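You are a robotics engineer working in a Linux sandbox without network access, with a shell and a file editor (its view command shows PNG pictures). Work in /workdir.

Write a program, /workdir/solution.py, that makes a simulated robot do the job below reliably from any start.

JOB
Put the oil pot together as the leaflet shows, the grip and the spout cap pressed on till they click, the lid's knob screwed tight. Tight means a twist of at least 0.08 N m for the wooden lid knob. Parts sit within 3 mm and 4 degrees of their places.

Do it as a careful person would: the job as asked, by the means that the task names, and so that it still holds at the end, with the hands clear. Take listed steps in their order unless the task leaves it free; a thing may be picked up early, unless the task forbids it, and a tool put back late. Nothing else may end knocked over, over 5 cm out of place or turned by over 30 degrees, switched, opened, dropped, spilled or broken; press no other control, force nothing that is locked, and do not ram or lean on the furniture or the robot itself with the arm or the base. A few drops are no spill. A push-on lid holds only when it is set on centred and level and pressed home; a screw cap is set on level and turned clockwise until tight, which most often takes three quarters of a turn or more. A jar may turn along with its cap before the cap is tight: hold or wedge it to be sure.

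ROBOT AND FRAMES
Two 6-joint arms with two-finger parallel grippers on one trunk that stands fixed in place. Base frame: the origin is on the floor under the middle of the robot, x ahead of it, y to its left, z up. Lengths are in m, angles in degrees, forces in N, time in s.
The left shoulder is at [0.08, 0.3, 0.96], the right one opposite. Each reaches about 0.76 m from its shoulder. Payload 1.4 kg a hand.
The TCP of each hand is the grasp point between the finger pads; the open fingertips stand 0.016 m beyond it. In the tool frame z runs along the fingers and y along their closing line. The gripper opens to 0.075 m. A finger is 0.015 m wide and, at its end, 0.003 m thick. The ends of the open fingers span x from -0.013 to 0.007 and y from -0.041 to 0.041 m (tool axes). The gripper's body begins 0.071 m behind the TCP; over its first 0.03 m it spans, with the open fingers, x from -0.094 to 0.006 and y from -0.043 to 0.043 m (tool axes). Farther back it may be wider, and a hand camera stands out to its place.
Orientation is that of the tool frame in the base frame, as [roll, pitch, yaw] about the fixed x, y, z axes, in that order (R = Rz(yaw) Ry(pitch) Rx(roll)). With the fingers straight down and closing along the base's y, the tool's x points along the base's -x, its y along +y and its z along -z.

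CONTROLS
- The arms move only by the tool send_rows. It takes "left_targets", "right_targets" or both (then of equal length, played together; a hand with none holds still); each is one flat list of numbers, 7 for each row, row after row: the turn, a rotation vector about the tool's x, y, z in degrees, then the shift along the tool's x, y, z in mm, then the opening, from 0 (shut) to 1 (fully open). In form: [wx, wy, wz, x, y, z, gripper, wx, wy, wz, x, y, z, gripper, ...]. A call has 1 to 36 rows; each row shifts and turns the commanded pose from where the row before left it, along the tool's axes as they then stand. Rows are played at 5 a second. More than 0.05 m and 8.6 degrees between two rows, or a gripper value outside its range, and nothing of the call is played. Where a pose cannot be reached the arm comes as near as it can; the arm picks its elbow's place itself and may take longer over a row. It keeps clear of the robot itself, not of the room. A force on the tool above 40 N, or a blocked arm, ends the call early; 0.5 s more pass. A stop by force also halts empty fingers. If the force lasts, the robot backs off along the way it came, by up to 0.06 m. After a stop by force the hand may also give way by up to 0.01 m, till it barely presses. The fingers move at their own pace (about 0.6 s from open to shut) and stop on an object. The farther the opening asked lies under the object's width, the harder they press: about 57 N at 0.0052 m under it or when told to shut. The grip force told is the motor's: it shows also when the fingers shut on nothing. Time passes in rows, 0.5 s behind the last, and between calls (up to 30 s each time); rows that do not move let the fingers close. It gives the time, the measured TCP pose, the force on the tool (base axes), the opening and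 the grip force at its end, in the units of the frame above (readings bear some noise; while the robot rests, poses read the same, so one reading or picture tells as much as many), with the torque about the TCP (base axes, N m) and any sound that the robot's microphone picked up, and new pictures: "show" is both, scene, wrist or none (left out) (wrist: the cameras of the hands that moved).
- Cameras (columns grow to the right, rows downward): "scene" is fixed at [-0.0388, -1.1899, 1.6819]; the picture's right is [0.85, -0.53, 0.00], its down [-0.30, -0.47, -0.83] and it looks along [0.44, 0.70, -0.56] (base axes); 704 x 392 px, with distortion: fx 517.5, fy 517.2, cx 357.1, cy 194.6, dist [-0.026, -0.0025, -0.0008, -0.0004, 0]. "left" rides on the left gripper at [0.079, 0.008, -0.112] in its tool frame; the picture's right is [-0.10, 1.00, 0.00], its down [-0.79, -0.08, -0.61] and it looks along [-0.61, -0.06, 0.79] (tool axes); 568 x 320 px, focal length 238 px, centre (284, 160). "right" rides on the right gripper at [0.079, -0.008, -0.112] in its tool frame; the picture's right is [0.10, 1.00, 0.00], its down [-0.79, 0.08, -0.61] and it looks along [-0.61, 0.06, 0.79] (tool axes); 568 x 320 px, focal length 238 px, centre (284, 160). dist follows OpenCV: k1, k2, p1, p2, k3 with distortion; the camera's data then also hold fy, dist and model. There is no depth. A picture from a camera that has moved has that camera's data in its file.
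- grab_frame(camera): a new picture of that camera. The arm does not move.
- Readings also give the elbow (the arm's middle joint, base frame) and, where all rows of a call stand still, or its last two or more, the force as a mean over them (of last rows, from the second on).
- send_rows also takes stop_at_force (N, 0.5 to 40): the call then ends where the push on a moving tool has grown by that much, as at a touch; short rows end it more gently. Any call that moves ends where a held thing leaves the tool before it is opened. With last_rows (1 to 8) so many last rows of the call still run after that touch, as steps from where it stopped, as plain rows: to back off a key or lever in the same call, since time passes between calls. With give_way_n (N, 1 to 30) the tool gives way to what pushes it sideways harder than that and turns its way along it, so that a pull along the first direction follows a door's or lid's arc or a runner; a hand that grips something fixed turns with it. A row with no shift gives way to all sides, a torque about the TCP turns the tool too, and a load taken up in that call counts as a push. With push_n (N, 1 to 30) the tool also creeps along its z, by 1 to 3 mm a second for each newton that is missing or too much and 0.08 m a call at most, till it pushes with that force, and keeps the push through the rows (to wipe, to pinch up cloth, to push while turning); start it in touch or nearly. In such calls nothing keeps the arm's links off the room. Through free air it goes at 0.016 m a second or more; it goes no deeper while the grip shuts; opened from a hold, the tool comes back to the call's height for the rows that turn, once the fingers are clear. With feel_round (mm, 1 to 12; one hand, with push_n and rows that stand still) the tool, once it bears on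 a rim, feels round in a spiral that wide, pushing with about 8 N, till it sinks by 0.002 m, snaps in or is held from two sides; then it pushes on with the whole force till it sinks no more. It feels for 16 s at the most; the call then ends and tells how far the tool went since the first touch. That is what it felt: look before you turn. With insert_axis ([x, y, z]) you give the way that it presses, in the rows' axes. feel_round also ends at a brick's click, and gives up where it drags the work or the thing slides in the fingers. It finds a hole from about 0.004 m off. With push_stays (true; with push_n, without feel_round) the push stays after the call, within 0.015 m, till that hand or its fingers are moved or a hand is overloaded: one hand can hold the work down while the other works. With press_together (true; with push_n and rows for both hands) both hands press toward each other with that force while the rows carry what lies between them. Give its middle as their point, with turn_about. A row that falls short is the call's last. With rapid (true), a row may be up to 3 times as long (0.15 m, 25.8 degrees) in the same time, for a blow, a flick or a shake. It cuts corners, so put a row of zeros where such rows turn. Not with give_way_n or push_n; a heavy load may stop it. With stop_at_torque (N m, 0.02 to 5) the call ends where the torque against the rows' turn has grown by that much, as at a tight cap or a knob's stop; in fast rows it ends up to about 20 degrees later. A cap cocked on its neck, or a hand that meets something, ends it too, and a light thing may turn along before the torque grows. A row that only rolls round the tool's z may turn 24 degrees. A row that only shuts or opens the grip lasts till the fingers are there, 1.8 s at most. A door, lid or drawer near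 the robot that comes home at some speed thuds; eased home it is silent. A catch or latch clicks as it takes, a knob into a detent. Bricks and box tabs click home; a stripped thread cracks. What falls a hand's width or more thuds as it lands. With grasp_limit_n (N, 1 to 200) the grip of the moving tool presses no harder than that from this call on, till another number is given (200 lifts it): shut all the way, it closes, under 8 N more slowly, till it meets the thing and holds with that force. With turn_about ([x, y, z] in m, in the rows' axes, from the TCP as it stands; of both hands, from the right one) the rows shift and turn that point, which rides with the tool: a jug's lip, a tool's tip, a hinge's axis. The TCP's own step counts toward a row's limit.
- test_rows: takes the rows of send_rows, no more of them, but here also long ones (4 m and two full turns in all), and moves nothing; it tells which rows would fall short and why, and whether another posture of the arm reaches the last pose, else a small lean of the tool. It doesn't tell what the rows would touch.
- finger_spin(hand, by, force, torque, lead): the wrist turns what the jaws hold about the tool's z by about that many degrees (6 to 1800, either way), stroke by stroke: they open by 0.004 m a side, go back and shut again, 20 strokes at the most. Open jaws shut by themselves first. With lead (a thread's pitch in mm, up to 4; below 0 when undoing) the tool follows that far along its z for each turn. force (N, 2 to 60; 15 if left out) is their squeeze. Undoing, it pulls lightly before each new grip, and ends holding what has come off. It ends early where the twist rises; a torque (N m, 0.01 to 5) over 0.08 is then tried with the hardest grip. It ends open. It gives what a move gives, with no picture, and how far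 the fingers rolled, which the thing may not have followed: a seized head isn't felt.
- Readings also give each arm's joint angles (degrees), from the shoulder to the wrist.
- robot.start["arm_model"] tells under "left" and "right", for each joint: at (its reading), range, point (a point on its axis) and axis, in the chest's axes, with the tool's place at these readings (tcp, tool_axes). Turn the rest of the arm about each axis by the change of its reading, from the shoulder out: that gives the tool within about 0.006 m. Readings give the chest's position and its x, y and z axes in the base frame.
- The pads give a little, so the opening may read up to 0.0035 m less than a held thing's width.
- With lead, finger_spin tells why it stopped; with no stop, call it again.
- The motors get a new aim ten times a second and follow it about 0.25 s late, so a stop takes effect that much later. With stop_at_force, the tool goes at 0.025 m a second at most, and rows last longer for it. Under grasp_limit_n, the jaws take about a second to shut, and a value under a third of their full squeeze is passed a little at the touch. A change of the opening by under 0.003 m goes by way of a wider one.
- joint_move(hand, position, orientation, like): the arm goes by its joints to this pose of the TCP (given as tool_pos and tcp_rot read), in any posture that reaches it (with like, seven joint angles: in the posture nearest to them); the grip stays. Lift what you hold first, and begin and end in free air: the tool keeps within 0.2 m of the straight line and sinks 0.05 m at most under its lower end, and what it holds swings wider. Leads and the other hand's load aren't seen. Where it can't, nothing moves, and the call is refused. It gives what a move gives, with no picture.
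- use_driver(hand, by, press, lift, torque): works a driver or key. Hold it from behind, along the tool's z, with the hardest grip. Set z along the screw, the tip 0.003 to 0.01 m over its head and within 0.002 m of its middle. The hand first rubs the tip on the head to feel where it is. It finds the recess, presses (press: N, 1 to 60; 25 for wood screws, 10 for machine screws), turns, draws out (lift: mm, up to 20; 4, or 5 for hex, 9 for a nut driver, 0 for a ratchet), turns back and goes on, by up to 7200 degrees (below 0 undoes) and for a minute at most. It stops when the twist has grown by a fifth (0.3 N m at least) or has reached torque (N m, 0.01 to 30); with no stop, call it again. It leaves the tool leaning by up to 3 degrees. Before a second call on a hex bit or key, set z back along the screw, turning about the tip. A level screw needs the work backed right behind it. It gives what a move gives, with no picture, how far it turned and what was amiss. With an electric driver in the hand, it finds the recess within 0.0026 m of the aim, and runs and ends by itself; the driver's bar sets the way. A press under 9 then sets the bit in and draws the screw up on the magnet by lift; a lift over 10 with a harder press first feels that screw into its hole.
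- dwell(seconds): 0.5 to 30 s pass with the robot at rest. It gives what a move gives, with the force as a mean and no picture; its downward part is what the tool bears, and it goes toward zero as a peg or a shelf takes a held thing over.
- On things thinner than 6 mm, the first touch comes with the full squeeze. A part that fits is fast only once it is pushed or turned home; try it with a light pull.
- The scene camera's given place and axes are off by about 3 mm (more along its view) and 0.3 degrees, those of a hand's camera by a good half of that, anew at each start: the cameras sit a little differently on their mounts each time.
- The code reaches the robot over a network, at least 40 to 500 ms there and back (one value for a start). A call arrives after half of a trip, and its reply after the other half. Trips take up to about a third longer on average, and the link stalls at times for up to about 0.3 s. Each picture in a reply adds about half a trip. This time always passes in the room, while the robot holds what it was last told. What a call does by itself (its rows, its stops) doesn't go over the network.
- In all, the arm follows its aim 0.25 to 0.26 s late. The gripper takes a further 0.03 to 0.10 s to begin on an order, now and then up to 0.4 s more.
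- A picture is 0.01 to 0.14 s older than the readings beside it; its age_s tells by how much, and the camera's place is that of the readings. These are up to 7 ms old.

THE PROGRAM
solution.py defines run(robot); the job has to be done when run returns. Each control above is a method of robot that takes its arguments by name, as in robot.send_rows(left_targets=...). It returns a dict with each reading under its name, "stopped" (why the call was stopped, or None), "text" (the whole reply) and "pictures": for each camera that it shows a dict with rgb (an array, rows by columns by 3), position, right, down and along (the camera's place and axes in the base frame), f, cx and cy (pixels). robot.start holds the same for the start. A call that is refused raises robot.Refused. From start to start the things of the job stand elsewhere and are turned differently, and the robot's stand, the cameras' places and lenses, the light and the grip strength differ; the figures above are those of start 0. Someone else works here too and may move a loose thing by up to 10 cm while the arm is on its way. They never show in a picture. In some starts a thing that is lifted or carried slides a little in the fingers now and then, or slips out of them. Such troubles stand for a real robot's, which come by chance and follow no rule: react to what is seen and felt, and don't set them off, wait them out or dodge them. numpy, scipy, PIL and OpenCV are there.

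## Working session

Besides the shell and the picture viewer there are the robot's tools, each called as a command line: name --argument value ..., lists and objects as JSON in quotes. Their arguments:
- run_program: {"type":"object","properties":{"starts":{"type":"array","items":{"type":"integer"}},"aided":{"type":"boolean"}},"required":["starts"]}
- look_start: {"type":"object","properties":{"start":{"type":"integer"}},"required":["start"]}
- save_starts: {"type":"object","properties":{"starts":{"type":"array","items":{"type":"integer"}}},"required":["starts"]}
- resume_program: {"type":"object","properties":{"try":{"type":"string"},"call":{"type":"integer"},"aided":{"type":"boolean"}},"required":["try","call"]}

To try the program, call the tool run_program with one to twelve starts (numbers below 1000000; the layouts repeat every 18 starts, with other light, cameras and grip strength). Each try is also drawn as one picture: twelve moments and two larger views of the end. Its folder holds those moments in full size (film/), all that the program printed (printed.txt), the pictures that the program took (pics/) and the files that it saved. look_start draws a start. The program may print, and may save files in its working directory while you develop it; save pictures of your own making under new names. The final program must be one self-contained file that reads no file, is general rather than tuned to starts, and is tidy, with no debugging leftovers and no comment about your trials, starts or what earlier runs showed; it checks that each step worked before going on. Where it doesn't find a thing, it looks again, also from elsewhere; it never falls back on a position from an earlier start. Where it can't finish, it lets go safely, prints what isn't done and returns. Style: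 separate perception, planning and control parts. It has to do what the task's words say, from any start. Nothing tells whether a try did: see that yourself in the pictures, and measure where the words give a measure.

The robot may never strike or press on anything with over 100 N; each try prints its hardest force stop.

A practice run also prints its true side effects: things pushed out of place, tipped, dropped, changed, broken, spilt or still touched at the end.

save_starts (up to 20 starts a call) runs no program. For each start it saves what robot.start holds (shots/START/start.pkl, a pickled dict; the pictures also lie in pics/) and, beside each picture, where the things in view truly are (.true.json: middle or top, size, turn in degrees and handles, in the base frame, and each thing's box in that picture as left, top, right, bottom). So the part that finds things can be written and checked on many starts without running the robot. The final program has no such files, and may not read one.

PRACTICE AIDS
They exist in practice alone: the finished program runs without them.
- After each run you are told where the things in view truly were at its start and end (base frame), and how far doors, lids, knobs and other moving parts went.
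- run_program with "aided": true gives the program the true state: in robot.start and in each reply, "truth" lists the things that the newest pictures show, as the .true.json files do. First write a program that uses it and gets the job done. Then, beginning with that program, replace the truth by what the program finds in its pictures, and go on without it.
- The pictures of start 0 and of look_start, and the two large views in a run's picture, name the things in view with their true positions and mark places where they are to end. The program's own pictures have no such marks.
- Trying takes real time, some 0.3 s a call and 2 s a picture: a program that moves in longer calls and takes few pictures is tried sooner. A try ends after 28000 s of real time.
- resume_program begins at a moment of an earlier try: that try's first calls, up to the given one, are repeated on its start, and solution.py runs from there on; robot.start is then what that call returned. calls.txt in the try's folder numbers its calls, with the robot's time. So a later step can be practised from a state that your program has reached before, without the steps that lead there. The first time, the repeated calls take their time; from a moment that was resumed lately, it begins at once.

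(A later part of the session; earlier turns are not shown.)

```bash
cd /workdir && cat src/c_vision.py
```

```text
# ======================================================================================
# Perception: pictures and edge fitting
# ======================================================================================

# log(red / green) of each material; shadows hardly change it.
HUE = np.array([-0.32, 1.1, 0.42, 0.06, 0.02, 0.0, 0.0, 0.08])

Edges = namedtuple("Edges", "points pixels normals sides ring scale")
Fit = namedtuple("Fit", "pose information gradient share count sought")


def hue(colours):
    return np.log((colours[..., 0] + 6) / (colours[..., 1] + 6))


def lightness(colours):
    return np.log(colours.mean(-1) + 10)


class View:
    """One picture with its lens and the readings that go with it."""

    def __init__(self, camera, picture, readings):
        self.camera, self.readings = camera, readings
        self.rgb = np.asarray(picture["rgb"], np.float32)
        self.size = np.array(self.rgb.shape[1::-1])
        self.focal = np.array([picture["f"], picture.get("fy", picture["f"])])
        self.centre = np.array([picture["cx"], picture["cy"]]) - 0.5
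        self.distortion = picture.get("dist")
        axes = np.column_stack([picture["right"], picture["down"], picture["along"]])
        self.told_pose = step_to_pose(pose_to_step(frame(picture["position"], axes)))

    def project(self, points):
        """Pixels of points given in the camera's axes."""
        xy = points[..., :2] / np.maximum(points[..., 2:], 0.005)
        if self.distortion is not None:
            k1, k2, p1, p2, k3 = self.distortion
            xy = np.clip(xy, -1.8, 1.8)
            x, y, r2 = xy[..., 0], xy[..., 1], (xy ** 2).sum(-1)
            bounded = np.minimum(r2, 3.0)
            gain = 1 + bounded * (k1 + bounded * (k2 + bounded * k3))
            xy = np.stack([x * gain + 2 * p1 * x * y + p2 * (r2 + 2 * x * x),
                           y * gain + 2 * p2 * x * y + p1 * (r2 + 2 * y * y)], -1)
        return xy * self.focal + self.centre

    def rays(self, pixels):
        """Directions, in the camera's axes, of these pixels."""
        rays = np.c_[(pixels - self.centre) / self.focal, np.ones(len(pixels))]
        for _ in range(4):
            rays[:, :2] += (pixels - self.project(rays)) / self.focal
        return rays

    def lattice(self, spacing):
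        """Pixels spread evenly over the picture, as rows by columns by 2."""
        return np.stack(np.meshgrid(*(np.arange(0, size, spacing) + (spacing - 1) / 2 for size in self.size)), -1)

    def shows(self, pixels):
        return ((pixels > 2) & (pixels < self.size - 3)).all(-1)

    def colours(self, pixels):
        """Colours at a two-dimensional array of pixels."""
        return cv2.remap(self.rgb, pixels.astype(np.float32), None, cv2.INTER_LINEAR, borderMode=cv2.BORDER_REPLICATE)


def cast_all(placed, rays):
    """Depth and material of the nearest of the (shape, pose in the camera) along each ray."""
    hits = [shape.cast(inverse(pose)[:3, 3], rays @ pose[:3, :3]) for shape, pose in placed]
    depth, material = (np.array(column) for column in zip(*hits))
    return depth.min(0), material[depth.argmin(0), np.arange(len(rays))]


def visible_edges(view, shape, pose, others, beyond=0.0):
    """The edges that the shape shows at this pose in the camera, with the materials on their two sides."""
    pixel = max(pose[2, 3], 0.08) / view.focal[0]
    outline = shape.outline(inverse(pose)[:3, 3], 2.5 * pixel)
    points, tangents, ring = (column[length(outline[0][:, :2]) >= beyond] for column in outline)
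    seen, tangents = apply(pose, points), tangents @ pose[:3, :3].T
    across = np.cross(tangents, seen)
    across /= length(across)[:, None]
    depth, material = cast_all([(shape, pose)] + others, np.vstack([seen - 1e-4 * across, seen + 1e-4 * across]))
    buried = ((1 - depth.reshape(2, -1)) * length(seen)).min(0)
    keep = (buried < np.where(ring, 3, 0.5) * MM) & (seen[:, 2] > 0.04)
    pixels = view.project(seen)
    along = view.project(seen + 1e-4 * tangents) - pixels
    sideways = (view.project(seen + 1e-4 * across) - pixels) / 1e-4
    normals = along[:, ::-1] * [1, -1] / (length(along)[:, None] + 1e-12)
    scale = (normals * sideways).sum(1)
    edges = Edges(points, pixels, normals * np.sign(scale)[:, None], material.reshape(2, -1).T, ring, np.abs(scale))
    return select(edges, keep)


def select(edges, keep):
    return Edges(*(column[keep] for column in edges))


def expected_steps(edges):
    """Signs of the steps in hue and in lightness across each edge, 0 where they are not known."""
    change = HUE[edges.sides[:, 1]] - HUE[edges.sides[:, 0]]
    hole = edges.sides == HOLE
    darker = hole | (edges.sides == BLACK) & (edges.sides[:, ::-1] == CREAM)
    return np.sign(change) * (np.abs(change) > 0.2) * ~(edges.ring | hole.any(1)), 1.0 * darker[:, 0] - darker[:, 1]


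def is_telling(edges):
    hue_sign, light_sign = expected_steps(edges)
    return (hue_sign != 0) | (light_sign != 0) | edges.ring


def edge_strength(edges, before, middle, after):
    """From 0 to 1, how well the colours across each edge (edges by trials by 3) match what it should show."""
    hue_sign, light_sign = (sign[:, None] for sign in expected_steps(edges))
    hue_before, hue_after = hue(before), hue(after)
    light_step = lightness(after) - lightness(before)
    warm = HUE[edges.sides].max(1)[:, None]
    warm_seen = np.maximum(hue_before, hue_after)
    by_hue = np.clip(hue_sign * (hue_after - hue_before) / (0.14 + 0.22 * warm) - 0.3, 0, 1)
    by_hue *= np.where(warm > 0.2, warm_seen > 0.1 * warm, np.abs(warm_seen) < 0.28)
    by_light = np.clip(light_sign * light_step / 0.4 - 0.3, 0, 1)
    by_shade = np.clip(np.abs(light_step) / 0.25 - 0.25, 0, 0.7)
    redder = (hue(middle) - warm_seen) * (0.5 + middle[..., 1] / 150)  # glare makes the ring pale
    by_ring = np.clip(redder / 0.06 - 0.2, 0, 1) * (hue(middle) > -0.06)
    return np.where(edges.ring[:, None], by_ring, np.where(hue_sign, by_hue, np.where(light_sign, by_light, by_shade)))


def edge_candidates(view, shape, edges, reach):
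    """Offsets (px) along each edge's normal at which the picture has such an edge, and their strengths."""
    pad = 10
    offsets = np.arange(-2 * reach - pad, 2 * reach + pad + 1) / 2
    across = edges.pixels[:, None] + offsets[:, None] * edges.normals[:, None]
    along = (edges.normals[:, ::-1] * [1, -1])[:, None]
    colours = sum(view.colours(across + k * along) for k in (-1, 0, 1)) / 3
    slopes = gaussian_filter1d(colours, 1.3, axis=1, order=1)
    colours = gaussian_filter1d(colours, 0.7, axis=1)
    rows, columns = np.arange(len(across))[:, None], np.arange(pad - 1, len(offsets) - pad + 1)
    response = length(slopes)[:, columns]
    half = np.zeros((len(across), 1), int)
    if edges.ring.any():
        half[edges.ring, 0] = np.clip(np.round(edges.scale[edges.ring] * shape.ring[2]), 2, 5)
        redder = slopes[..., 0] - slopes[..., 1]
        both = np.sqrt(np.maximum(redder[rows, columns - half], 0) * np.maximum(-redder[rows, columns + half], 0))
        response = np.where(edges.ring[:, None], both, response)
    left, middle, right = response[:, :-2], response[:, 1:-1], response[:, 2:]
    peak = (middle > left) & (middle >= right)
    columns = columns[1:-1]
    strength = edge_strength(edges, colours[rows, columns - half - 3], colours[:, columns], colours[rows, columns + half + 3])
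    return offsets[columns] + peak * 0.25 * (right - left) / np.maximum(2 * middle - left - right, 1e-6), strength * peak


def pose_jacobian(view, pose, edges):
    """How each edge moves along its normal (px) with a shift and turn of the part in its own axes."""
    seen = apply(pose, edges.points)
    slope = np.stack([((view.project(seen + 1e-5 * axis) - edges.pixels) * edges.normals).sum(1)
                      for axis in pose[:3, :3].T], 1) / 1e-5
    return np.hstack([slope, np.cross(edges.points, slope)])


def best_shift(edges, telling, strength, reach):
    """Each edge's offset (px) under the shift of the whole outline that meets most candidates."""
    grid = np.array(list(itertools.product(np.arange(-reach, reach + 1), repeat=2)))
    grid = grid[length(grid) <= reach]
    blurred = gaussian_filter1d(maximum_filter1d(strength[telling], 5, axis=1), 1.5, axis=1)
    index = np.round(2 * (edges.normals[telling] @ grid.T + reach)).astype(int)
    score = np.take_along_axis(blurred, index, 1).sum(0) * (1 - 0.15 * length(grid) / reach)
    return edges.normals @ grid[score.argmax()]


def fit_shape(view, shape, guess, covariance, others, reach, sure=False):
    """Fits the shape's pose in the camera to the picture, starting within reach (px) of the guess.

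    Where the part is sure to be there, mere changes of shade will do if it shows few edges of colour.
    """
    prior = np.zeros((7, 7))
    prior[:6, :6], prior[6, 6] = np.linalg.inv(covariance), 1 / 0.2 ** 2  # the last is the outline's bleed, px
    pose = guess
    for stage, widths in enumerate(((3.0, 2.5, 2.0, 1.5), (1.5, 1.1, 0.8), (0.8, 0.7, 0.7))):
        edges = visible_edges(view, shape, pose, others)
        edges = select(edges, view.shows(edges.pixels))
        telling = is_telling(edges)
        telling |= sure and telling.sum() < 0.2 * len(telling)
        if telling.sum() < 8:
            return None
        offsets, strength = edge_candidates(view, shape, edges, reach + 3 if stage == 0 else 5)
        jacobian = np.c_[pose_jacobian(view, pose, edges), expected_steps(edges)[0]]
        to_guess = np.r_[pose_to_step(inverse(pose) @ guess), 0]
        expected = best_shift(edges, telling, strength[:, 6:-6], reach) if stage == 0 else np.zeros(len(telling))
        trust = np.where(edges.ring, 2.0, np.where(telling, 1.0, 0.5 * (stage > 0))) / 0.7 ** 2
        for width in widths:
            liking = strength * np.exp(-0.5 * ((offsets - expected[:, None]) / width) ** 2)
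            found = offsets[np.arange(len(offsets)), liking.argmax(1)]
            weighted = jacobian.T * liking.max(1) * trust / max(1.0, width ** 2)
            information, gradient = weighted @ jacobian, weighted @ found
            step = np.linalg.solve(information + prior, gradient + prior @ to_guess)
            expected = jacobian @ step
        pose = pose @ step_to_pose(step[:6])
    met = telling & (liking.max(1) > 0.25)
    gradient = gradient - information[:, :6] @ step[:6]
    bleed = information[:6, 6] / (information[6, 6] + prior[6, 6])
    return Fit(pose, information[:6, :6] - np.outer(bleed, information[6, :6]), gradient[:6] - bleed * gradient[6],
               met.sum() / telling.sum(), met.sum(), telling.sum())


def face_spots(shape, pose, others):
    """Points (camera's axes) spread over what the shape shows of itself, and their materials."""
    skin = apply(pose, shape.skin(12))
    flat = skin[:, :2] / np.maximum(skin[:, 2:], 0.02)
    shares = np.array(list(itertools.product(np.linspace(0.16, 0.84, 6), repeat=2)))
    rays = np.c_[flat.min(0) + shares * np.ptp(flat, axis=0), np.ones(len(shares))]
    depth, material = cast_all([(shape, pose)], rays)
    keep = depth < (cast_all(others, rays)[0] if others else np.inf)
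    return rays[keep] * depth[keep, None], material[keep]


def looks_like(materials, colours):
    """Whether the colours (spots by trials by 3) may be those of the spots' materials."""
    red, yellow = hue(colours), np.log((colours[..., 1] + 6) / (colours[..., 2] + 6))
    grey, bright = np.abs(red - 0.05) < 0.22, colours.mean(-1)
    pink = (red > 0.13) & (yellow < 0.3 * red) & (bright > 100)
    tests = np.stack([red < -0.17, (red > 0.4) & (red > 1.3 * yellow) | pink,
                      (red > 0.16) & (red < 0.8) & (yellow > 0.6 * red),
                      grey & (bright > 45), grey & (yellow < 0.28), grey & (bright < 85), red > -0.17])
    return tests[materials, np.arange(len(materials))]


def colour_share(view, shape, pose, others):
    """The share of the shape's face that has its colours, and the share that is in sight."""
    spots, materials = face_spots(shape, pose, others)
    pixels = view.project(spots)
    shown = view.shows(pixels)
    if not shown.any():
        return 0.0, 0.0
    matches = looks_like(materials, view.colours(pixels[:, None]))[shown]
    return matches.mean(), shown.sum() / len(face_spots(shape, pose, [])[0])


def score_shifts(view, shape, pose, shifts, is_free):
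    """How well the picture shows the shape at each of many small shifts (camera's axes) of its pose."""
    scores = np.zeros(len(shifts))
    spots, materials = face_spots(shape, pose, [])
    if len(spots) < 8:
        return scores
    pixels = view.project(spots[:, None] + shifts)
    free = is_free(pixels)
    coloured = (looks_like(materials, view.colours(pixels)) & free).sum(0) / np.maximum(free.sum(0), 1)
    likely = (free.mean(0) > 0.55) & (coloured > 0.65)
    if not likely.any():
        return scores
    edges = visible_edges(view, shape, pose, [])
    telling = np.flatnonzero(is_telling(edges))
    if len(telling) < 8:
        return scores
    edges = select(edges, telling[::1 + len(telling) // 50])
    pixels = view.project(apply(pose, edges.points)[:, None] + shifts[likely])
    free, normals = is_free(pixels), edges.normals[:, None] * np.where(edges.ring, 1.3, 0.8)[:, None, None]
    before, after = view.colours(pixels - 3 * normals), view.colours(pixels + 3 * normals)
    strength = np.max([edge_strength(edges, before, view.colours(pixels + k * normals), after) for k in (-1, 0, 1)], 0)
    scores[likely] = coloured[likely] * (strength * free).sum(0) / (0.8 * free.sum(0) + 0.2 * len(free))
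    return scores
```

```bash
cd /workdir && cat src/d_filter.py src/e_scene.py
```

```text
# ======================================================================================
# Perception: where the hands, the cameras and the parts truly are
# ======================================================================================

Reading = namedtuple("Reading", "pose joints opening force slack")


def read_hand(reply, hand):
    axes = Rotation.from_euler("xyz", reply[hand + "_tcp_rot"], degrees=True).as_matrix()
    return Reading(frame(reply[hand + "_tool_pos"], axes), np.radians(reply[hand + "_joint angles"])[Chain.JOINTS],
                   reply[hand + "_gripper_width"], np.array(reply.get(hand + "_mean force", reply[hand + "_force"])),
                   np.zeros(6))


def spread(level, height, tilt, yaw):
    """Standard deviations of a pose, from mm and degrees."""
    return np.array([level * MM, level * MM, height * MM, tilt * DEG, tilt * DEG, yaw * DEG])


class Estimate:
    """A Kalman filter over the arms' joint errors, the cameras' mounts and the poses of the parts.

    A part's pose is kept relative to its carrier: the room (None), a hand or another part.
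    """

    PLAY = np.array([0.06, 0.05, 0.07, 0.09, 0.09, 0.09]) * DEG
    BACKLASH = np.array([0.07, 0.0, 0.0, 0.0, 0.025, 0.025]) * DEG

    def __init__(self, chains):
        self.chains = chains
        blocks = {"scene": spread(3, 6, 0.35, 0.35)}
        for hand in HANDS:
            blocks[hand, "foot"] = spread(4.5, 3, 0.35, 0.2)
            blocks[hand, "offset"] = np.array([0.4, 0.5, 0.7, 2.5, 2.0, 3.0]) * DEG
            blocks[hand, "sag"] = np.full(3, 0.8 * DEG)
            blocks[hand, "play"] = self.PLAY
            blocks[hand] = spread(2, 2.5, 0.25, 0.25)
        blocks.update({name: spread(1, 1, 1, 1) for name in SHAPES})
        ends = np.cumsum([len(block) for block in blocks.values()])
        self.at = {key: slice(end - len(block), end) for (key, block), end in zip(blocks.items(), ends)}
        self.mean = np.zeros(ends[-1])
        root = np.diag(np.concatenate(list(blocks.values())))
        for hand in HANDS:
            foot, wrist = self.at[hand, "foot"].start, self.at[hand, "offset"].start + 3
            root[foot, wrist] = 0.22 * root[wrist, wrist]  # the readings err more in angle than in place
            self.mean[foot + 4] = -0.9 * DEG
            self.mean[self.at[hand, "sag"]] = np.array([1.5, 0.4, 1.3]) * DEG
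        self.covariance = root @ root.T
        self.readings, self.local, self.carrier = {}, {}, {}

    def note(self, reply):
        """Takes up new readings; the play of the joints is forgotten as they move."""
        readings = {hand: read_hand(reply, hand) for hand in HANDS}
        for hand, before in self.readings.items():
            moved = readings[hand].joints - before.joints
            readings[hand].slack[:] = np.clip(before.slack - moved, -self.BACKLASH, self.BACKLASH)
            kept = np.exp(-0.02 - np.abs(moved).max() / (8 * DEG))
            self.fade((hand, "play"), kept, self.PLAY * np.sqrt(1 - kept ** 2))
        self.readings = readings

    def fade(self, key, kept, deviation):
        at = self.at[key]
        self.mean[at] *= kept
        self.covariance[at] *= kept
        self.covariance[:, at] *= kept
        self.covariance[at, at] += np.diag(deviation ** 2) if deviation.ndim == 1 else deviation @ deviation.T

    def place(self, name, carrier, local, deviation):
        """Starts the part's pose afresh."""
        self.carrier[name], self.local[name] = carrier, local
        self.fade(name, 0.0, deviation)

    def loosen(self, name, deviation):
        self.fade(name, 1.0, deviation)

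    def turn(self, name, angle):
        """Turns the part about its own axis."""
        spin = upright((0, 0, 0), angle)
        self.local[name] = self.local[name] @ spin
        change = np.eye(len(self.mean))
        change[self.at[name], self.at[name]] = adjoint(inverse(spin))
        self.covariance = change @ self.covariance @ change.T

    def forget(self, name):
        self.local.pop(name, None)
        self.carrier.pop(name, None)

    def hand_over(self, name, carrier):
        """The part stays where it is but from now on rides with this carrier."""
        local, twists = self.relative(self.locate(carrier), self.locate(name))
        change = np.eye(len(self.mean))
        change[self.at[name]] = twists
        self.covariance = change @ self.covariance @ change.T
        self.carrier[name], self.local[name] = carrier, local

    def correction(self, hand, joints, slack=0.0):
        """What turns the hand's read pose into the true one, and its twists by the filter's state."""
        chain = self.chains[hand]
        offset, play, sag = (self.at[hand, key] for key in ("offset", "play", "sag"))
        read, by_joint, _ = chain.forward(joints)
        levers = (skew(read[:3, 3]) @ by_joint[3:] - by_joint[:3])[2, 1:4]
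        errors = self.mean[offset] + self.mean[play] + slack
        errors[1:4] += self.mean[sag] * levers
        true, by_joint, _ = chain.forward(joints + errors)
        foot, twists = self.adjusted((hand, "foot"), frame(chain.base), np.zeros((6, len(self.mean))))
        twists[:, offset] = twists[:, play] = by_joint
        twists[:, sag] = by_joint[:, 1:4] * levers
        return foot @ frame(-chain.base) @ true @ inverse(read), twists

    def joints_for(self, hand, pose):
        """About the joint angles that are read when the hand truly has this pose."""
        chain = self.chains[hand]
        foot = frame(chain.base) @ step_to_pose(self.mean[self.at[hand, "foot"]]) @ frame(-chain.base)
        joints = chain.solve(inverse(foot) @ pose) - self.mean[self.at[hand, "offset"]]
        reach = length((pose[:3, 3] - chain.base)[:2])
        joints[1:3] += self.mean[self.at[hand, "sag"]][:2] * [-reach, -0.7 * reach]
        return joints

    def aim_for(self, hand, pose):
        """The pose that is read when the hand truly has this one."""
        return inverse(self.correction(hand, self.joints_for(hand, pose))[0]) @ pose

    def locate(self, name, readings=None):
        """Pose of a hand or part (None: the room) in the base frame, and its twists by the state."""
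        if name is None:
            return np.eye(4), np.zeros((6, len(self.mean)))
        if name in HANDS:
            reading = (readings or self.readings)[name]
            change, twists = self.correction(name, reading.joints, reading.slack)
            return change @ reading.pose, twists
        pose, twists = self.locate(self.carrier[name], readings)
        return self.adjusted(name, pose @ self.local[name], twists)

    def locate_camera(self, view):
        if view.camera not in HANDS:
            return self.adjusted(view.camera, view.told_pose, self.locate(None)[1])
        pose, twists = self.locate(view.camera, view.readings)
        return self.adjusted(view.camera, pose @ inverse(view.readings[view.camera].pose) @ view.told_pose, twists)

    def adjusted(self, key, pose, twists):
        pose = pose @ step_to_pose(self.mean[self.at[key]])
        twists[:, self.at[key]] = adjoint(pose)
        return pose, twists

    @staticmethod
    def relative(viewer, thing):
        return inverse(viewer[0]) @ thing[0], adjoint(inverse(thing[0])) @ (thing[1] - viewer[1])

    def in_view(self, view, name):
        return self.relative(self.locate_camera(view), self.locate(name, view.readings))

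    def pose(self, name):
        return self.locate(name)[0]

    def fuse(self, view, name, fit, gate):
        """Takes up a fit, unless it is more surprising (chi square) than the gate. Tells whether it did."""
        floor = np.diag(spread(1, 1, 0, 0) * length(fit.pose[:3, 3]) * 0.8 + spread(0, 0, 0.15, 0.1)) ** 2
        damping = np.linalg.inv(np.eye(6) + fit.information @ floor)
        information, gradient = damping @ fit.information, damping @ fit.gradient
        before = self.mean
        for _ in range(3):
            pose, twists = self.in_view(view, name)
            residual = gradient - information @ (pose_to_step(inverse(fit.pose) @ pose) + twists @ (before - self.mean))
            shared = self.covariance @ twists.T
            gain = np.linalg.inv(np.eye(6) + information @ twists @ shared)
            pull = gain @ residual
            self.mean = before + shared @ pull
        self.surprise = pull @ twists @ shared @ pull
        if self.surprise > gate:
            self.mean = before
            return False
        self.covariance = self.covariance - shared @ gain @ information @ shared.T
        self.covariance = (self.covariance + self.covariance.T) / 2
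        for part in self.local:
            self.local[part] = self.local[part] @ step_to_pose(self.mean[self.at[part]])
            self.mean[self.at[part]] = 0
        return True


# Tilts (degrees) at which parts rest other than upright: tipped over the board's edge, or lying.
TILTS = {"lid": (9,), "cartridge": (13, 90), "grip": (90,), "cap": (90, 180), "knob": (64, 90, 180), "cup": (60,)}


def resting(name, tilt, heading):
    """The part's pose, over the point under its middle, when it rests leaning toward the heading."""
    axes = rotation(UP * heading) @ rotation([0, tilt, 0])
    middle = axes[:2, 2] * SHAPES[name].height / 2
    return frame(-np.r_[middle, (SHAPES[name].skin() @ axes[2]).min()], axes)


def resting_ways(name, steepest=180):
    tilts = [tilt for tilt in (0, *TILTS.get(name, ())) if tilt <= steepest]
    return [resting(name, tilt * DEG, heading * DEG) for tilt in tilts
            for heading in range(0, 360, 360 if tilt % 180 == 0 else 60 if tilt < 20 else 15 if name == "grip" else 30)]


class Scene(Estimate):
    """Finds the board and the parts in pictures, and keeps track of them."""

    GATE = 70
    TILE = 0.07

    def __init__(self, chains):
        super().__init__(chains)
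        self.board = None
        self.views = []
        self.unsure = {}  # parts whose turn or lie is open, each with the first picture that may settle it
        self.doubts = {}  # how many pictures in a row did not show each part
        self.dropped = {}  # where parts left the fingers

    def shape(self, name):
        """The part's shape, without its handle or tab for as long as their direction is unknown."""
        return SHAPES[name].body if name in self.unsure else SHAPES[name]

    def middle(self, name):
        return apply(self.pose(name), UP * SHAPES[name].height / 2)

    def root(self, name):
        """The hand that carries the part, or the part at the bottom of its stack."""
        return name if self.carrier.get(name) is None else self.root(self.carrier[name])

    def held_by(self, hand):
        return next((name for name, carrier in self.carrier.items() if carrier == hand), None)

    def whole(self, name):
        """The part's shape with all that has been put on it."""
        return SHAPES[name].carrying([(SHAPES[part], foot_on_pot(part)) for part in self.local
                                      if part != name and self.root(part) == name])

    def add_view(self, camera, picture):
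        self.views.append(View(camera, picture, self.readings))
        return self.views[-1]

    def setting(self, view):
        """The arms and the backdrop, each with its pose in the camera."""
        pieces = []
        for hand, reading in view.readings.items():
            tool, joints = self.locate(hand, view.readings)[0], self.chains[hand].forward(reading.joints)[2]
            pieces += [apply(tool, piece) for piece in hand_pieces(reading.opening) + [CAMERA + cube(0.022)]]
            pieces += [np.vstack([a + cube(0.03), b + cube(0.03)]) for a, b in zip(joints[:4], joints[1:])]
        room = inverse(self.locate_camera(view)[0])
        return [(Hull(pieces), room), (Backdrop(self.board), room)]

    def around(self, view, name, setting):
        """All that may hide the part or show behind it."""
        return setting + [(self.shape(part), self.in_view(view, part)[0]) for part in self.local if part != name]

    def apart(self, view, name, setting):
        """The same without the part's own stack."""
        return setting + [(self.shape(part), self.in_view(view, part)[0]) for part in self.local
                          if self.root(part) != name]

    def find_board(self):
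        """Takes the board's lowest and highest x and y from the green in all pictures."""
        cell, first = 0.005, np.array([0.15, -0.9])
        green = np.zeros((130, 360), np.uint8)
        for view in self.views:
            camera = inverse(self.locate_camera(view)[0])
            cells = np.moveaxis(np.indices(green.shape), 0, -1) * cell + first
            pixels = view.project(apply(camera, np.dstack([cells, np.full(green.shape, BOARD_TOP)])))
            colours = view.colours(pixels)
            green |= view.shows(pixels) & (hue(colours) < -0.2) & (colours[..., 1] > 1.05 * colours[..., 2])
        green = cv2.morphologyEx(green, cv2.MORPH_OPEN, np.ones((7, 7), np.uint8))
        _, labels, sizes, _ = cv2.connectedComponentsWithStats(green)
        cells = np.argwhere((labels > 0) & (sizes[labels, cv2.CC_STAT_AREA] > 300))
        if len(cells):
            self.board = np.array([cells.min(0), cells.max(0)]) * cell + first

    def over_board(self, point, margin=0.0):
        return bool(np.all((point[:2] > self.board[0] + margin) & (point[:2] < self.board[1] - margin)))

    def floor(self, point):
        """The point of the worktop under this one; along the board's edge, halfway down to the counter."""
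        on_board = (self.over_board(point, 0.015) + self.over_board(point, -0.005)) / 2
        return np.r_[point[:2], COUNTER_TOP + on_board * (BOARD_TOP - COUNTER_TOP)]

    def worktop(self, name):
        """The lowest and highest x and y at which the part may rest."""
        return self.board + [[-0.035, -0.12], [0.05 - SHAPES[name].radius, 0.14]]

    def set_down(self, name, pose, level=20.0):
        """Starts the pose of a part that rests on the worktop afresh."""
        if tilt_of(pose) > 30 * DEG:
            deviation = spread(level, 3, 2, 12)
        elif tilt_of(pose) < DEG and self.over_board(pose[:3, 3], 0.03 if name == "lid" else 0.015):
            deviation = spread(level, 0.2, 0.1, 3)
        else:
            deviation = spread(level, 4, 6, 3)
        self.place(name, None, pose, adjoint(frame(axes=pose[:3, :3].T)) * deviation)

    def slacken(self, name, scale=1.0):
        """Allows for the held part having slid between the pads."""
        in_tool = np.r_[np.array([1.5, 0.3, 1.5]) * MM, np.array([0.4, 2.5, 0.4]) * DEG]
        self.loosen(name, adjoint(inverse(self.local[name])) * in_tool * scale)

    def stir(self):
        """Allows for the stack having crept under a stroke on the knob."""
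        for name, deviation in (("pot", (0.7, 0, 0, 0.5)), ("cup", (0.5, 0, 0, 0)), ("strainer", (1, 0, 0, 1.5)),
                                ("lid", (2, 0.3, 0.3, 0)), ("knob", (0.1, 0.4, 0.5, 0))):
            self.loosen(name, spread(*deviation))

    def pick_up(self, name, hand):
        self.hand_over(name, hand)
        self.loosen(name, spread(1.5, 0.5, 1, 3))
        self.dropped.pop(name, None)

    def leave_on_board(self, name):
        """Takes a part that was let go to have settled on the board."""
        pose = self.pose(name)
        if tilt_of(pose) < 30 * DEG:
            self.set_down(name, upright(np.r_[pose[:2, 3], BOARD_TOP], yaw_of(pose)), 4)
        else:
            self.set_down(name, pose, 8)
            self.unsure[name], self.dropped[name] = len(self.views), pose

    def lose(self, name):
        self.dropped[name] = self.pose(name)
        self.forget(name)

    def disbelieve(self, name):
        """Has a part that could not be made out sought afresh."""
        self.doubts[name] = 2
        if name not in self.carrier.values():
            self.forget(name)
            self.unsure.pop(name, None)

    def fit(self, view, name, setting, farthest):
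        """Fits the part to the picture near where it is believed to be."""
        pose, twists = self.in_view(view, name)
        middle = apply(pose, UP * SHAPES[name].height / 2)
        if middle[2] < 0.04 or (view.camera in HANDS and length(middle) > 0.55):
            return None
        covariance = twists @ self.covariance @ twists.T
        doubt = np.sqrt(np.trace(covariance[:3, :3]) + np.trace(covariance[3:5, 3:5]) * SHAPES[name].extent ** 2)
        reach = int(np.clip(3 + 3 * doubt * view.focal[0] / middle[2], 4, farthest))
        return fit_shape(view, self.shape(name), pose, 4 * covariance + np.diag(spread(1, 1, 0.5, 0.5) ** 2),
                         self.around(view, name, setting), reach, sure=self.carrier[name] in HANDS)

    def confirm(self, view, name, setting, farthest=36):
        """True if the picture shows the part where it should be, False if it plainly does not, else None."""
        fit = self.fit(view, name, setting, farthest)
        if fit is None:
            return None
        coloured, in_sight = colour_share(view, self.shape(name), fit.pose, self.around(view, name, setting))
        matches = fit.share > 0.5 and fit.count >= 12 and (coloured > 0.6 or in_sight < 0.15)
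        if matches and self.fuse(view, name, fit, self.GATE):
            return True
        plain = fit.sought >= 18 and in_sight > 0.35
        return False if plain and (matches or fit.share < 0.4 or coloured < 0.4) else None

    def sightings(self, view, name, setting, region, ways):
        """The likeliest resting poses of the part within the region (lowest and highest x and y), best first."""
        shape, camera, others = self.whole(name).body, setting[0][1], self.apart(view, name, setting)
        lattice = view.lattice(4)
        depth = cast_all(others, view.rays(lattice.reshape(-1, 2)))[0].reshape(lattice.shape[:2])

        def is_free(pixels):
            cell = np.clip(pixels, 0, view.size - 1).astype(int) // 4
            return view.shows(pixels) & (depth[cell[..., 1], cell[..., 0]] >= Backdrop.DEPTH)

        found = []
        for x, y in itertools.product(*(np.arange(low + self.TILE / 2, high + self.TILE / 2, self.TILE)
                                        for low, high in region.T)):
            spot = np.array([x, y, BOARD_TOP])
            seen = apply(camera, spot)
            if seen[2] < 0.08 or np.abs(view.project(seen) / view.size - 0.5).max() > 0.75:
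                continue
            if view.camera in HANDS and length(seen) > 0.6:
                continue
            count = int(self.TILE / max(1.7 * seen[2] / view.focal[0], 1.5 * MM)) + 1
            steps = ((np.arange(count) + 0.5) / count - 0.5) * self.TILE
            shifts = np.array(list(itertools.product(steps, steps, [0.0])))
            shifts = shifts[((spot + shifts)[:, :2] < region[1] + self.TILE / count).all(1)]
            for way in ways:
                scores = score_shifts(view, shape, camera @ shifted(way, spot), shifts @ camera[:3, :3].T, is_free)
                if scores.max() > 0.3:
                    found.append((scores.max(), shifted(way, spot + shifts[scores.argmax()])))
        checked = []
        for _, pose in sorted(found, key=lambda item: -item[0])[:6]:
            loose = adjoint(frame(axes=pose[:3, :3].T)) * spread(10, 3, 3, 8)
            fit = fit_shape(view, shape, camera @ pose, loose @ loose.T, others, 4)
            if fit is not None and fit.count >= 12:
                coloured, in_sight = colour_share(view, shape, fit.pose, others)
                if in_sight > 0.5 and not (name == "strainer" and self.is_lid(view, fit.pose, others)):
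                    checked.append((fit.share * coloured - 0.05 * (tilt_of(pose) > DEG), pose))
        return sorted(checked, key=lambda item: -item[0])

    @staticmethod
    def is_lid(view, pose, others):
        """Whether a disc that was taken for the strainer has the lid's red rim."""
        fit = fit_shape(view, SHAPES["lid"], pose @ frame(UP * 15 * MM), np.diag(spread(5, 5, 5, 1) ** 2), others, 4)
        return fit is not None and fit.share > 0.45

    def search(self, view, name, region, steepest=15):
        """Looks for the part on the worktop, tilted by up to so many degrees. Tells whether it was found."""
        if view.camera not in HANDS and name in ("lid", "strainer"):
            return False  # from afar they look alike
        setting = self.setting(view)
        sightings = self.sightings(view, name, setting, region, resting_ways(name, steepest))
        if not sightings or sightings[0][0] < (0.55 if view.camera in HANDS else 0.68):
            return False
        self.set_down(name, sightings[0][1])
        self.unsure[name], self.doubts[name] = self.views.index(view), 0
        for part in SHAPES:
            if self.root(part) == name and (part == name or not SEATS[part].foot[0]):
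                self.confirm(view, part, setting, 5)
        return True

    def search_missing(self, view, steepest):
        for name in SHAPES:
            if name not in self.local and (steepest < 30 or max(TILTS.get(name, [0])) > 30):
                self.search(view, name, self.worktop(name), steepest)

    def search_seat(self, view, name):
        """Looks whether a part that was dropped over the pot has fallen into its seat."""
        if name not in self.dropped or length(self.dropped[name][:2, 3] - apply(self.pose("pot"), foot_on_pot(name))[:2]) > 0.06:
            return False
        setting = self.setting(view)
        for share in (0, 0.2, 0.4):
            self.place(name, SEATS[name].carrier, frame(SEATS[name].foot + UP * share * SEATS[name].depth), spread(6, 6, 8, 8))
            if self.confirm(view, name, setting):
                return True
        self.forget(name)
        return False

    def recent_views(self, name, count):
        """The pictures since the part was found that show it largest."""
        sizes = []
        for view in self.views[self.unsure[name]:]:
            middle = apply(self.in_view(view, name)[0], UP * SHAPES[name].height / 2)
            if middle[2] > 0.05 and view.shows(view.project(middle)):
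                sizes.append((view.focal[0] / length(middle), view))
        return [view for _, view in sorted(sizes, key=lambda item: -item[0])[:count]]

    def find_turn(self, name):
        """Finds which way the pot's handle or the strainer's tab points. Tells whether that is plain."""
        turns = np.arange(0, 360, 3) * DEG
        scores = np.zeros(len(turns))
        shape = self.whole(name)
        for view in self.recent_views(name, 7):
            pose, others = self.in_view(view, name)[0], self.apart(view, name, self.setting(view))
            for i, turn in enumerate(turns):
                edges = visible_edges(view, shape, pose @ upright((0, 0, 0), turn), others, shape.radius + 4 * MM)
                edges = select(edges, view.shows(edges.pixels))
                if len(edges.points):
                    strength = edge_candidates(view, shape, edges, 2)[1].max(1)
                    scores[i] += np.where(is_telling(edges), strength - 0.2, 0.6 * (strength - 0.25)).sum()
        best = scores.argmax()
        rival = scores[np.abs(wrapped(turns - turns[best])) > 25 * DEG].max()
        self.turn(name, turns[best])
        return is_plain(scores[best], max(rival, 2), 1.6, 7)

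    def find_lie(self, name):
        """Finds how a round part stands or lies. Tells whether that is plain."""
        views = [(view, self.setting(view)) for view in self.recent_views(name, 3)]
        spot, trials = self.floor(self.middle(name)), []
        for way in resting_ways(name):
            trial = copy.copy(self)
            trial.mean, trial.covariance, trial.local = self.mean.copy(), self.covariance.copy(), dict(self.local)
            trial.set_down(name, shifted(way, spot), 6)
            for view, setting in views:
                trial.confirm(view, name, setting, 12)
            fits = [fit for fit in (trial.fit(view, name, setting, 2) for view, setting in views) if fit]
            met, sought = sum(fit.count for fit in fits), sum(fit.sought for fit in fits)
            trials.append((2 * met - sought, met / (sought + 5), trial))
            if trials[0][1] > 0.85 and name not in self.dropped:
                break
        score, share, best = max(trials, key=lambda item: item[0])
        self.mean, self.covariance, self.local = best.mean, best.covariance, best.local
        rivals = [item[0] for item in trials if tilt_of(inverse(best.pose(name)) @ item[2].pose(name)) > 25 * DEG]
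        return share > 0.55 and is_plain(score, max(rivals, default=0), 1.06, 8)

    def make_sure(self, name):
        """Tries to settle the turn or the lie of a part that was found. Tells whether it is settled."""
        if name in self.unsure and (self.find_turn if len(SHAPES[name].plates) else self.find_lie)(name):
            del self.unsure[name]
        return name not in self.unsure

    def study(self, view):
        """Checks each known part against the picture, and seeks nearby those that have left their places.

        Gives the verdict on each part.
        """
        setting = self.setting(view)
        verdicts = {name: self.confirm(view, name, setting) for name in SHAPES if name in self.local
                    and not (self.carrier[name] in self.unsure and SEATS[name].foot[0])}
        for name in list(verdicts):
            if self.carrier[name] in HANDS and verdicts[name] is False and view.camera in HANDS:
                self.slacken(name, 4)
                verdicts[name] = self.confirm(view, name, setting)
            elif self.stack_verdict(name, verdicts) is False and tilt_of(self.pose(name)) < 30 * DEG:
                nearby = self.pose(name)[:2, 3] + np.array([[-0.14], [0.14]])
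                verdicts[name] = self.search(view, name, np.clip(nearby, *self.worktop(name)))
        for name, verdict in verdicts.items():
            if verdict is not None and (verdict or view.camera in HANDS):
                self.doubts[name] = 0 if verdict else self.doubts.get(name, 0) + 1
        return verdicts

    def stack_verdict(self, name, verdicts):
        """The verdict on a part together with all that has been put on it."""
        stack = [verdict for part, verdict in verdicts.items() if self.root(part) == name]
        return True if True in stack else False if False in stack else None

    def is_missing(self, name):
        """Whether the part was never found or was lost, or pictures have repeatedly failed to show it."""
        return name not in self.local or (self.carrier[name] is None and self.doubts.get(name, 0) > 1)

    def misfit(self, name):
        """The shift and turn (pot's axes) by which the part is off its place."""
        return pose_to_step(inverse(self.pose("pot") @ frame(foot_on_pot(name))) @ self.pose(name))

    def offset(self, name):
        """How far the part is off the middle of its place, as a share of what the job allows."""
        misfit = self.misfit(name)
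        return max(length(misfit[:2]) / ALLOWED_SHIFT, abs(misfit[5]) / ALLOWED_TURN * (name == "strainer"))


def is_plain(score, rival, ratio, lead):
    return score > max(ratio * rival, rival + lead)
```

```bash
cd /workdir && cat src/f_planning.py
```

```text
# ======================================================================================
# Planning
# ======================================================================================

CRUISE = BOARD_TOP + 0.115  # over all that stands on the board
LIFT = 0.05
RELEASE = 2 * MM
TIGHT_PLAY = 2.5 * MM
TAB_LEAD = 1 * DEG  # screwing the knob on drags the strainer the other way

# How each part is pinched: the points (mm, with the fingers closing along y) where the lowest corner of the
# fingertips may go, the width between the pads, the play to leave a side when closing in, and the best lean.
Pinch = namedtuple("Pinch", "points width play lean")
PINCHES = {name: Pinch(np.array(points) * MM, width * MM, play * MM, lean * DEG) for name, points, width, play, lean in (
    ("grip", [(0, 0, 36)], 27.8, 8, 15), ("cap", [(0, 0, 5)], 21.8, 8, 15),
    ("cup", [(0, 51, 62), (0, -51, 62)], 1.5, 8, 15), ("cartridge", [(1, 0, 30)], 55.8, 8, 20),
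    ("strainer", [(-72, 0, 11), (68, 0, 11)], 22.4, 8, 15), ("lid", [(0, 0, 17)], 23.4, 8, 15),
    ("knob", [(0, 0, 8)], 33.8, 8, 20))}

Carry = namedtuple("Carry", "cost hand pick")  # pick: the tool's pose in the part's axes


def tool_axes(heading, lean):
    """Fingers pointing down and leaning toward the heading, with a level closing line."""
    return rotation(UP * heading) @ rotation([0, -lean, 0]) @ np.diag([-1.0, 1, -1])


def outlook(chain, inward, reach, height):
    """A tool pose high over the worktop, turned from straight ahead toward the robot's middle."""
    heading = -np.sign(chain.base[1]) * inward
    return frame(chain.base + rotation(UP * heading) @ [reach, 0, height], tool_axes(heading, 8 * DEG))


def rest_pose(chain):
    return outlook(chain, -20 * DEG, 0.24, 0.08)


def survey_poses(scene, hand):
    middle = 0.47 if scene.board is None else scene.board[:, 0].mean()
    reach = np.clip(middle - 0.14, 0.26, 0.36)
    return [outlook(scene.chains[hand], turn * DEG, reach + more, 0.07) for turn, more in ((-20, 0), (10, 0), (40, 0.03))]


@functools.lru_cache(maxsize=None)
def grasps(name):
    """The ways to hold the part, each with its lean and the tool poses (part's axes) that are alike to the part."""
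    ways = []
    leans = np.arange(-150, 155, 5) if max(TILTS.get(name, [0])) > 30 else np.arange(0, 65, 5)
    for lean, (side, point) in itertools.product(leans * DEG, enumerate(PINCHES[name].points)):
        axes = tool_axes(0, lean)
        tool = frame(point + UP * max(((PAD - TIP_CORNERS) @ axes[2]).max(), 5 * MM) - axes @ PAD, axes)
        spins = [(90, -90)[side]] if name == "strainer" else range(0, 360, 12)
        ways.append((lean, [upright((0, 0, 0), spin * DEG) @ tool for spin in spins]))
    return ways


@functools.lru_cache(maxsize=None)
def hand_cloud(opening_mm):
    """Points all over the hand in tool axes, and the extra room that each needs."""
    points, room = [CAMERA + [[6 * MM, 0, -8 * MM]]], [[0.036]]
    for number, piece in enumerate(hand_pieces(opening_mm * MM)):
        box, spacing = piece.reshape(2, 2, 2, 3), (4 if number < 4 else 12) * MM
        for axis in range(3):
            count = int(length(np.diff(box, axis=axis)).max() / spacing) + 2
            box = np.linspace(box.take(0, axis), box.take(1, axis), count, axis=axis)
        shell = np.ones(box.shape[:3], bool)
        shell[1:-1, 1:-1, 1:-1] = False
        points.append(box[shell])
        room.append(np.full(shell.sum(), 0.0 if number < 4 else 4 * MM))
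    return np.vstack(points), np.concatenate(room)


class Space:
    """The room that one hand has, with the parts and the other arm as they now stand."""

    def __init__(self, scene, hand, without=(), other_arm=True):
        self.scene, self.hand, self.chain = scene, hand, scene.chains[hand]
        self.parts = [(SHAPES[name], inverse(scene.pose(name)), name in scene.unsure) for name in scene.local
                      if name not in without and scene.root(name) != hand]
        self.load = [apply(inverse(scene.pose(hand)) @ scene.pose(name), SHAPES[name].skin())
                     for name in scene.local if name not in without and scene.root(name) == hand]
        self.other = None
        if other_arm:
            reading = scene.readings[other_hand(hand)]
            body = apply(scene.pose(other_hand(hand)), np.vstack([hand_cloud(75)[0][::3], CAMERA + cube(0.022)]))
            self.other = cKDTree(np.vstack([body, self.links(scene.chains[other_hand(hand)], reading.joints)]))

    @staticmethod
    def links(chain, joints):
        points = chain.forward(joints)[2]
        return (np.linspace(points[2:4], points[3:5], 6).reshape(-1, 1, 3) + cube(0.03)).reshape(-1, 3)

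    def gap(self, tool, opening, load=(), floor=True):
        """The least distance from the hand, and what it holds, to anything else."""
        points, room = hand_cloud(round(opening / MM))
        points = apply(tool, np.vstack([points, *self.load, *load]))
        room = np.r_[room, np.zeros(len(points) - len(room))]
        x, height = points[:, 0], points[:, 2] - BOARD_TOP
        distance = np.minimum(height + (0 if floor else 0.02) * (room == 0), np.maximum(x - 0.15, height - 0.11))
        if self.scene.board is not None:  # behind the board stand the leaflet and kitchen things
            distance = np.minimum(distance, 0.85 * (self.scene.board[1, 0] + 0.03 + 0.55 * height - x))
        for shape, to_part, unsure in self.parts:
            local = apply(to_part, points)
            outside = np.max([length(local[:, :2]) - shape.extent, local[:, 2] - shape.height, -local[:, 2]], 0)
            near = outside < 0.04
            if near.any():
                distance[near] = np.minimum(distance[near], outside[near] if unsure else shape.distance(local[near]))
        gap = (distance - room).min()
        if self.other is not None:
            own = np.vstack([points[::5], self.links(self.chain, self.chain.solve(tool))])
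            gap = min(gap, self.other.query(own, distance_upper_bound=0.08)[0].min() - 0.03)
        return min(gap, 0.04)

    def strain(self, tool, margin=3 * DEG):
        """The cost of the arm's posture at this pose; infinite out of reach."""
        joints = self.scene.joints_for(self.hand, tool)
        room = self.chain.room(joints)
        if room < margin:
            return np.inf
        return 3 * DEG / room + 0.4 * (joints[5] / (90 * DEG)) ** 2 + 0.4 * ((joints[4] - np.pi / 2) / (60 * DEG)) ** 2

    def is_clear(self, path, opening, margin):
        """Whether the tool poses keep the margin, or near their two ends as much of it as these have."""
        ends = [(pose, self.gap(pose, opening)) for pose in (path[0], path[-1])]
        for pose in path[1:-1]:
            needed = min(gap - 1.5 * MM + 0.25 * max(length((pose - end)[:3, 3]) - 0.02, 0) for end, gap in ends)
            if self.gap(pose, opening) < min(margin, needed):
                return False
        return True

    def route(self, goal, opening):
        """Tool poses that lead clear of things from where the hand is to the goal, or None."""
        if np.isinf(self.strain(goal, 0.3 * DEG)):
            return None
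        start = self.scene.pose(self.hand)
        first, last = self.chain.solve(start), self.chain.solve(goal)
        back = np.array([0, -DEG, 0, 0, 0, 0])
        lifts = sorted(itertools.product((0, 5, 10, 16, 24), repeat=2), key=sum)
        detours = [[first + a * back, last + b * back] for a, b in lifts]
        drawn_in = [np.r_[joints[0], np.radians([-15, 105, 55, 90, 0])] for joints in (first, last)]
        detours += [[first + a * back, *drawn_in, last + b * back] for a, b in lifts[::3]]
        for margin, detour in itertools.product((0.018, 0.008), detours):
            path, corners = [start], [first] + detour + [last]
            for a, b in zip(corners, corners[1:]):
                count = int(np.ceil(np.abs((b - a) * [1, 1, 0.7, 0.5, 0.5, 0.4]).max() / (2.5 * DEG)))
                path += [self.chain.forward(joints)[0] for joints in np.linspace(a, b, count + 1)[1:]]
            path = path[:max(len(path) - 1, 1)] + [goal]
            if self.is_clear(path, opening, margin):
                return path[1:]
        return None

    def viewpoints(self, target, distance, opening, preference):
        """Tool poses from which the hand's camera has the target clear of the fingers, best first."""
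        sight = np.array([-np.sin(19 * DEG), 0, np.cos(19 * DEG)])
        choices = []
        for turn, lean, stretch in itertools.product(range(-90, 91, 15), range(0, 56, 9), (1.0, 1.2, 1.45)):
            heading = self.chain.bearing(target) + turn * DEG
            axes = tool_axes(heading, lean * DEG)
            tool = frame(target - axes @ (CAMERA + sight * distance * stretch), axes)
            choices.append((self.strain(tool) + 2 * (stretch - 1) + preference(heading, lean * DEG), tool))
        choices = sorted((item for item in choices if np.isfinite(item[0])), key=lambda item: item[0])
        return (tool for _, tool in choices if self.gap(tool, opening) > 0.022)


class Stop:
    """A pose in which a part is taken up or put down, reached straight from above."""

    def __init__(self, scene, name, pose, rise, play, holds=None):
        self.pose, self.rise, self.opening = pose, rise, PINCHES[name].width + 2 * play
        self.margin = (1 if holds else 4) * DEG
        self.spaces = {hand: Space(scene, hand, [name], other_arm=False) for hand in HANDS}
        holds = holds or {(hand, number): tools for hand in HANDS for number, (_, tools) in enumerate(grasps(name))}
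        self.choices = {key: sorted((self.strain(key[0], pose @ tool), i, tool) for i, tool in enumerate(tools))
                        for key, tools in holds.items()}
        self.best = functools.lru_cache(maxsize=None)(self.choose)

    def strain(self, hand, tool):
        if tool[2, 2] > -0.24 or abs(tool[2, 1]) > 0.25 or tool[2, 0] > 0.6:
            return np.inf
        strain = self.spaces[hand].strain(raised(tool, self.rise), self.margin)
        if np.isfinite(strain):
            strain = max(strain, self.spaces[hand].strain(tool, self.margin))
        return strain + 15 * tool[2, 1] ** 2

    def least(self, key):
        return self.choices[key][0][0]

    def choose(self, key):
        """The cost and tool pose (part's axes) of the best among the alike poses for this hand and grasp."""
        best = np.inf, None
        for strain, _, tool in self.choices[key]:
            if strain >= best[0]:
                break
            gap = min(self.spaces[key[0]].gap(raised(self.pose @ tool, height), self.opening, floor=False)
                      for height in (0, 0.015, 0.035))
            cost = strain + 3 * max(1 - gap / 0.012, 0) ** 2
            if gap > 0.4 * MM * self.margin / DEG and cost < best[0]:
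                best = cost, tool
        return best


def carry_bounds(name, start, end):
    """For each hand and grasp the least that a carry can cost, and the share of its lean in that; lowest first."""
    leans = [(lean - PINCHES[name].lean) ** 2 / (25 * DEG) ** 2 for lean, _ in grasps(name)]
    return sorted((leans[key[1]] + start.least(key) + end.least(key), leans[key[1]], key) for key in start.choices)


def plan_carry(name, start, end):
    """The best hand and grasp to take the part from one stop to another."""
    best = Carry(np.inf, None, None)
    for bound, leaning, key in carry_bounds(name, start, end):
        if bound >= best.cost:
            break
        taking, pick = start.best(key)
        if leaning + taking + end.best(key)[0] < best.cost:
            best = Carry(leaning + taking + end.best(key)[0], key[0], pick)
    return best


def free_places(scene, name, lying):
    """Poses on the board in which the part can stand, or else lie, clear of the others."""
    shape, margin = SHAPES[name], min(SHAPES[name].radius + 0.03, 0.06)
    others = [(SHAPES[part], inverse(scene.pose(part))) for part in scene.local if part != name]
    headings = np.arange(0, 360, 30 if name == "strainer" or lying else 360) * DEG
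    for x, y, heading in itertools.product(scene.board[0, 0] + margin + np.array([0, 0.06]),
                                           np.arange(scene.board[0, 1] + margin, scene.board[1, 1] - margin, 0.06), headings):
        pose = shifted(resting(name, 100 * DEG * lying, heading), (x, y, BOARD_TOP))
        if all(other.distance(apply(to_other @ pose, shape.skin())).min() > 0.03 for other, to_other in others):
            yield pose


def plan_relay(scene, name, start, holds=None):
    """A carry to a place on the board from which, gripped anew, the part can go on to its seat; and that place."""
    end = seat_stop(scene, name)
    best = np.inf, Carry(np.inf, None, None), None
    for lying in (False, True)[:1 + (90 in TILTS.get(name, ()))]:
        options = []
        for pose in free_places(scene, name, lying):
            onward = Stop(scene, name, pose, LIFT, PINCHES[name].play)
            place = Stop(scene, name, pose, LIFT, RELEASE, holds) if holds else onward
            options.append((carry_bounds(name, start or place, place)[0][0] + carry_bounds(name, onward, end)[0][0], place, onward))
        for bound, place, onward in sorted(options, key=lambda item: item[0])[:25]:
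            if bound >= best[0]:
                break
            first = plan_carry(name, start or place, place)
            cost = first.cost + plan_carry(name, onward, end).cost + length(place.pose[:3, 3] - scene.middle(name))
            if cost < best[0]:
                best = cost, first, place.pose
        if best[2] is not None:
            break
    return best[1:]


def seat_pose(scene, name):
    """Where the part goes: between the middles of the pot and of the part under it, if it has play there."""
    pot, foot = scene.pose("pot"), apply(scene.pose(SEATS[name].carrier), SEATS[name].foot)
    if name in ("strainer", "lid"):
        foot = foot + np.clip(apply(pot, foot_on_pot(name)) - foot, -MM, MM)
    return frame(foot, pot[:3, :3] @ rotation(UP * TAB_LEAD * (name == "strainer")))


def seat_stop(scene, name, holds=None):
    """The part's place on the pot. The fingers that hold the cartridge may not fit all the way down."""
    pose, short = seat_pose(scene, name), 0.02 if name == "cartridge" else 0.0
    rise = max(SEATS[name].depth + 0.014, CRUISE - pose[2, 3])
    return Stop(scene, name, raised(pose, short), rise - short, RELEASE, holds)


def taking_stop(scene, name, play):
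    pose = scene.pose(name)
    rise = max(LIFT, CRUISE - apply(pose, PINCHES[name].points[0])[2])
    if scene.carrier[name]:
        rise = max(SEATS[name].depth + 0.014 - scene.misfit(name)[2], 0.03)
    return Stop(scene, name, pose, rise, play)


def holding(scene, name):
    """The hold that a hand now has on the part, in the form that stops take."""
    spins = [0] if name == "strainer" else range(0, 360, 6)
    return {(scene.carrier[name], 0): [upright((0, 0, 0), spin * DEG) @ inverse(scene.local[name]) for spin in spins]}


def plan_taking(scene, name):
    """Where and how to take the part: so that it can go straight to its seat, or else by way of the board."""
    for play in (PINCHES[name].play, TIGHT_PLAY):
        start = taking_stop(scene, name, play)
        carry = plan_carry(name, start, seat_stop(scene, name))
        carry = carry if carry.hand else plan_relay(scene, name, start)[0]
        if carry.hand:
            break
    return start, carry


def plan_aside(scene, name):
    """The nearest place on the board where the held part can be set down, or None."""
    lying = tilt_of(scene.pose(name)) > 45 * DEG
    for pose in sorted(free_places(scene, name, lying), key=lambda pose: length(pose[:3, 3] - scene.middle(name))):
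        stop = Stop(scene, name, pose, LIFT, RELEASE, holding(scene, name))
        if plan_carry(name, stop, stop).hand:
            return pose
    return None


def plan_strokes(scene):
    """The hand, its pose from the knob's foot at the start of a stroke, and the stroke's angle."""
    foot = seat_pose(scene, "knob")[:3, 3]
    step, opening, choices = 6 * DEG, PINCHES["knob"].width + 2 * PINCHES["knob"].play, []
    for hand in HANDS:
        space = Space(scene, hand, ["knob"], other_arm=False)

        def is_open(tool, turn):
            tool = upright(foot, space.chain.bearing(foot) + turn) @ tool
            return (all(np.isfinite(space.strain(raised(tool, height), margin))
                        for height, margin in ((0, 6 * DEG), (0.03, DEG))) and space.gap(tool, opening) > 0.008)

        for lean, tools in grasps("knob"):
            if 0 <= lean < 60 * DEG and is_open(tools[0], 0):
                ahead, back = (next((k for k in range(10) if not is_open(tools[0], way * (k + 1))), 10) for way in (-step, step))
                if ahead + back > 5:
                    cost = (lean / (25 * DEG)) ** 2 + 3 * (16 / (ahead + back)) ** 2
                    start = upright((0, 0, 0), space.chain.bearing(foot) + back * step) @ tools[0]
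                    choices.append((cost, hand, start, (ahead + back) * step))
    return min(choices, key=lambda item: item[0], default=[None] * 4)[1:]
```

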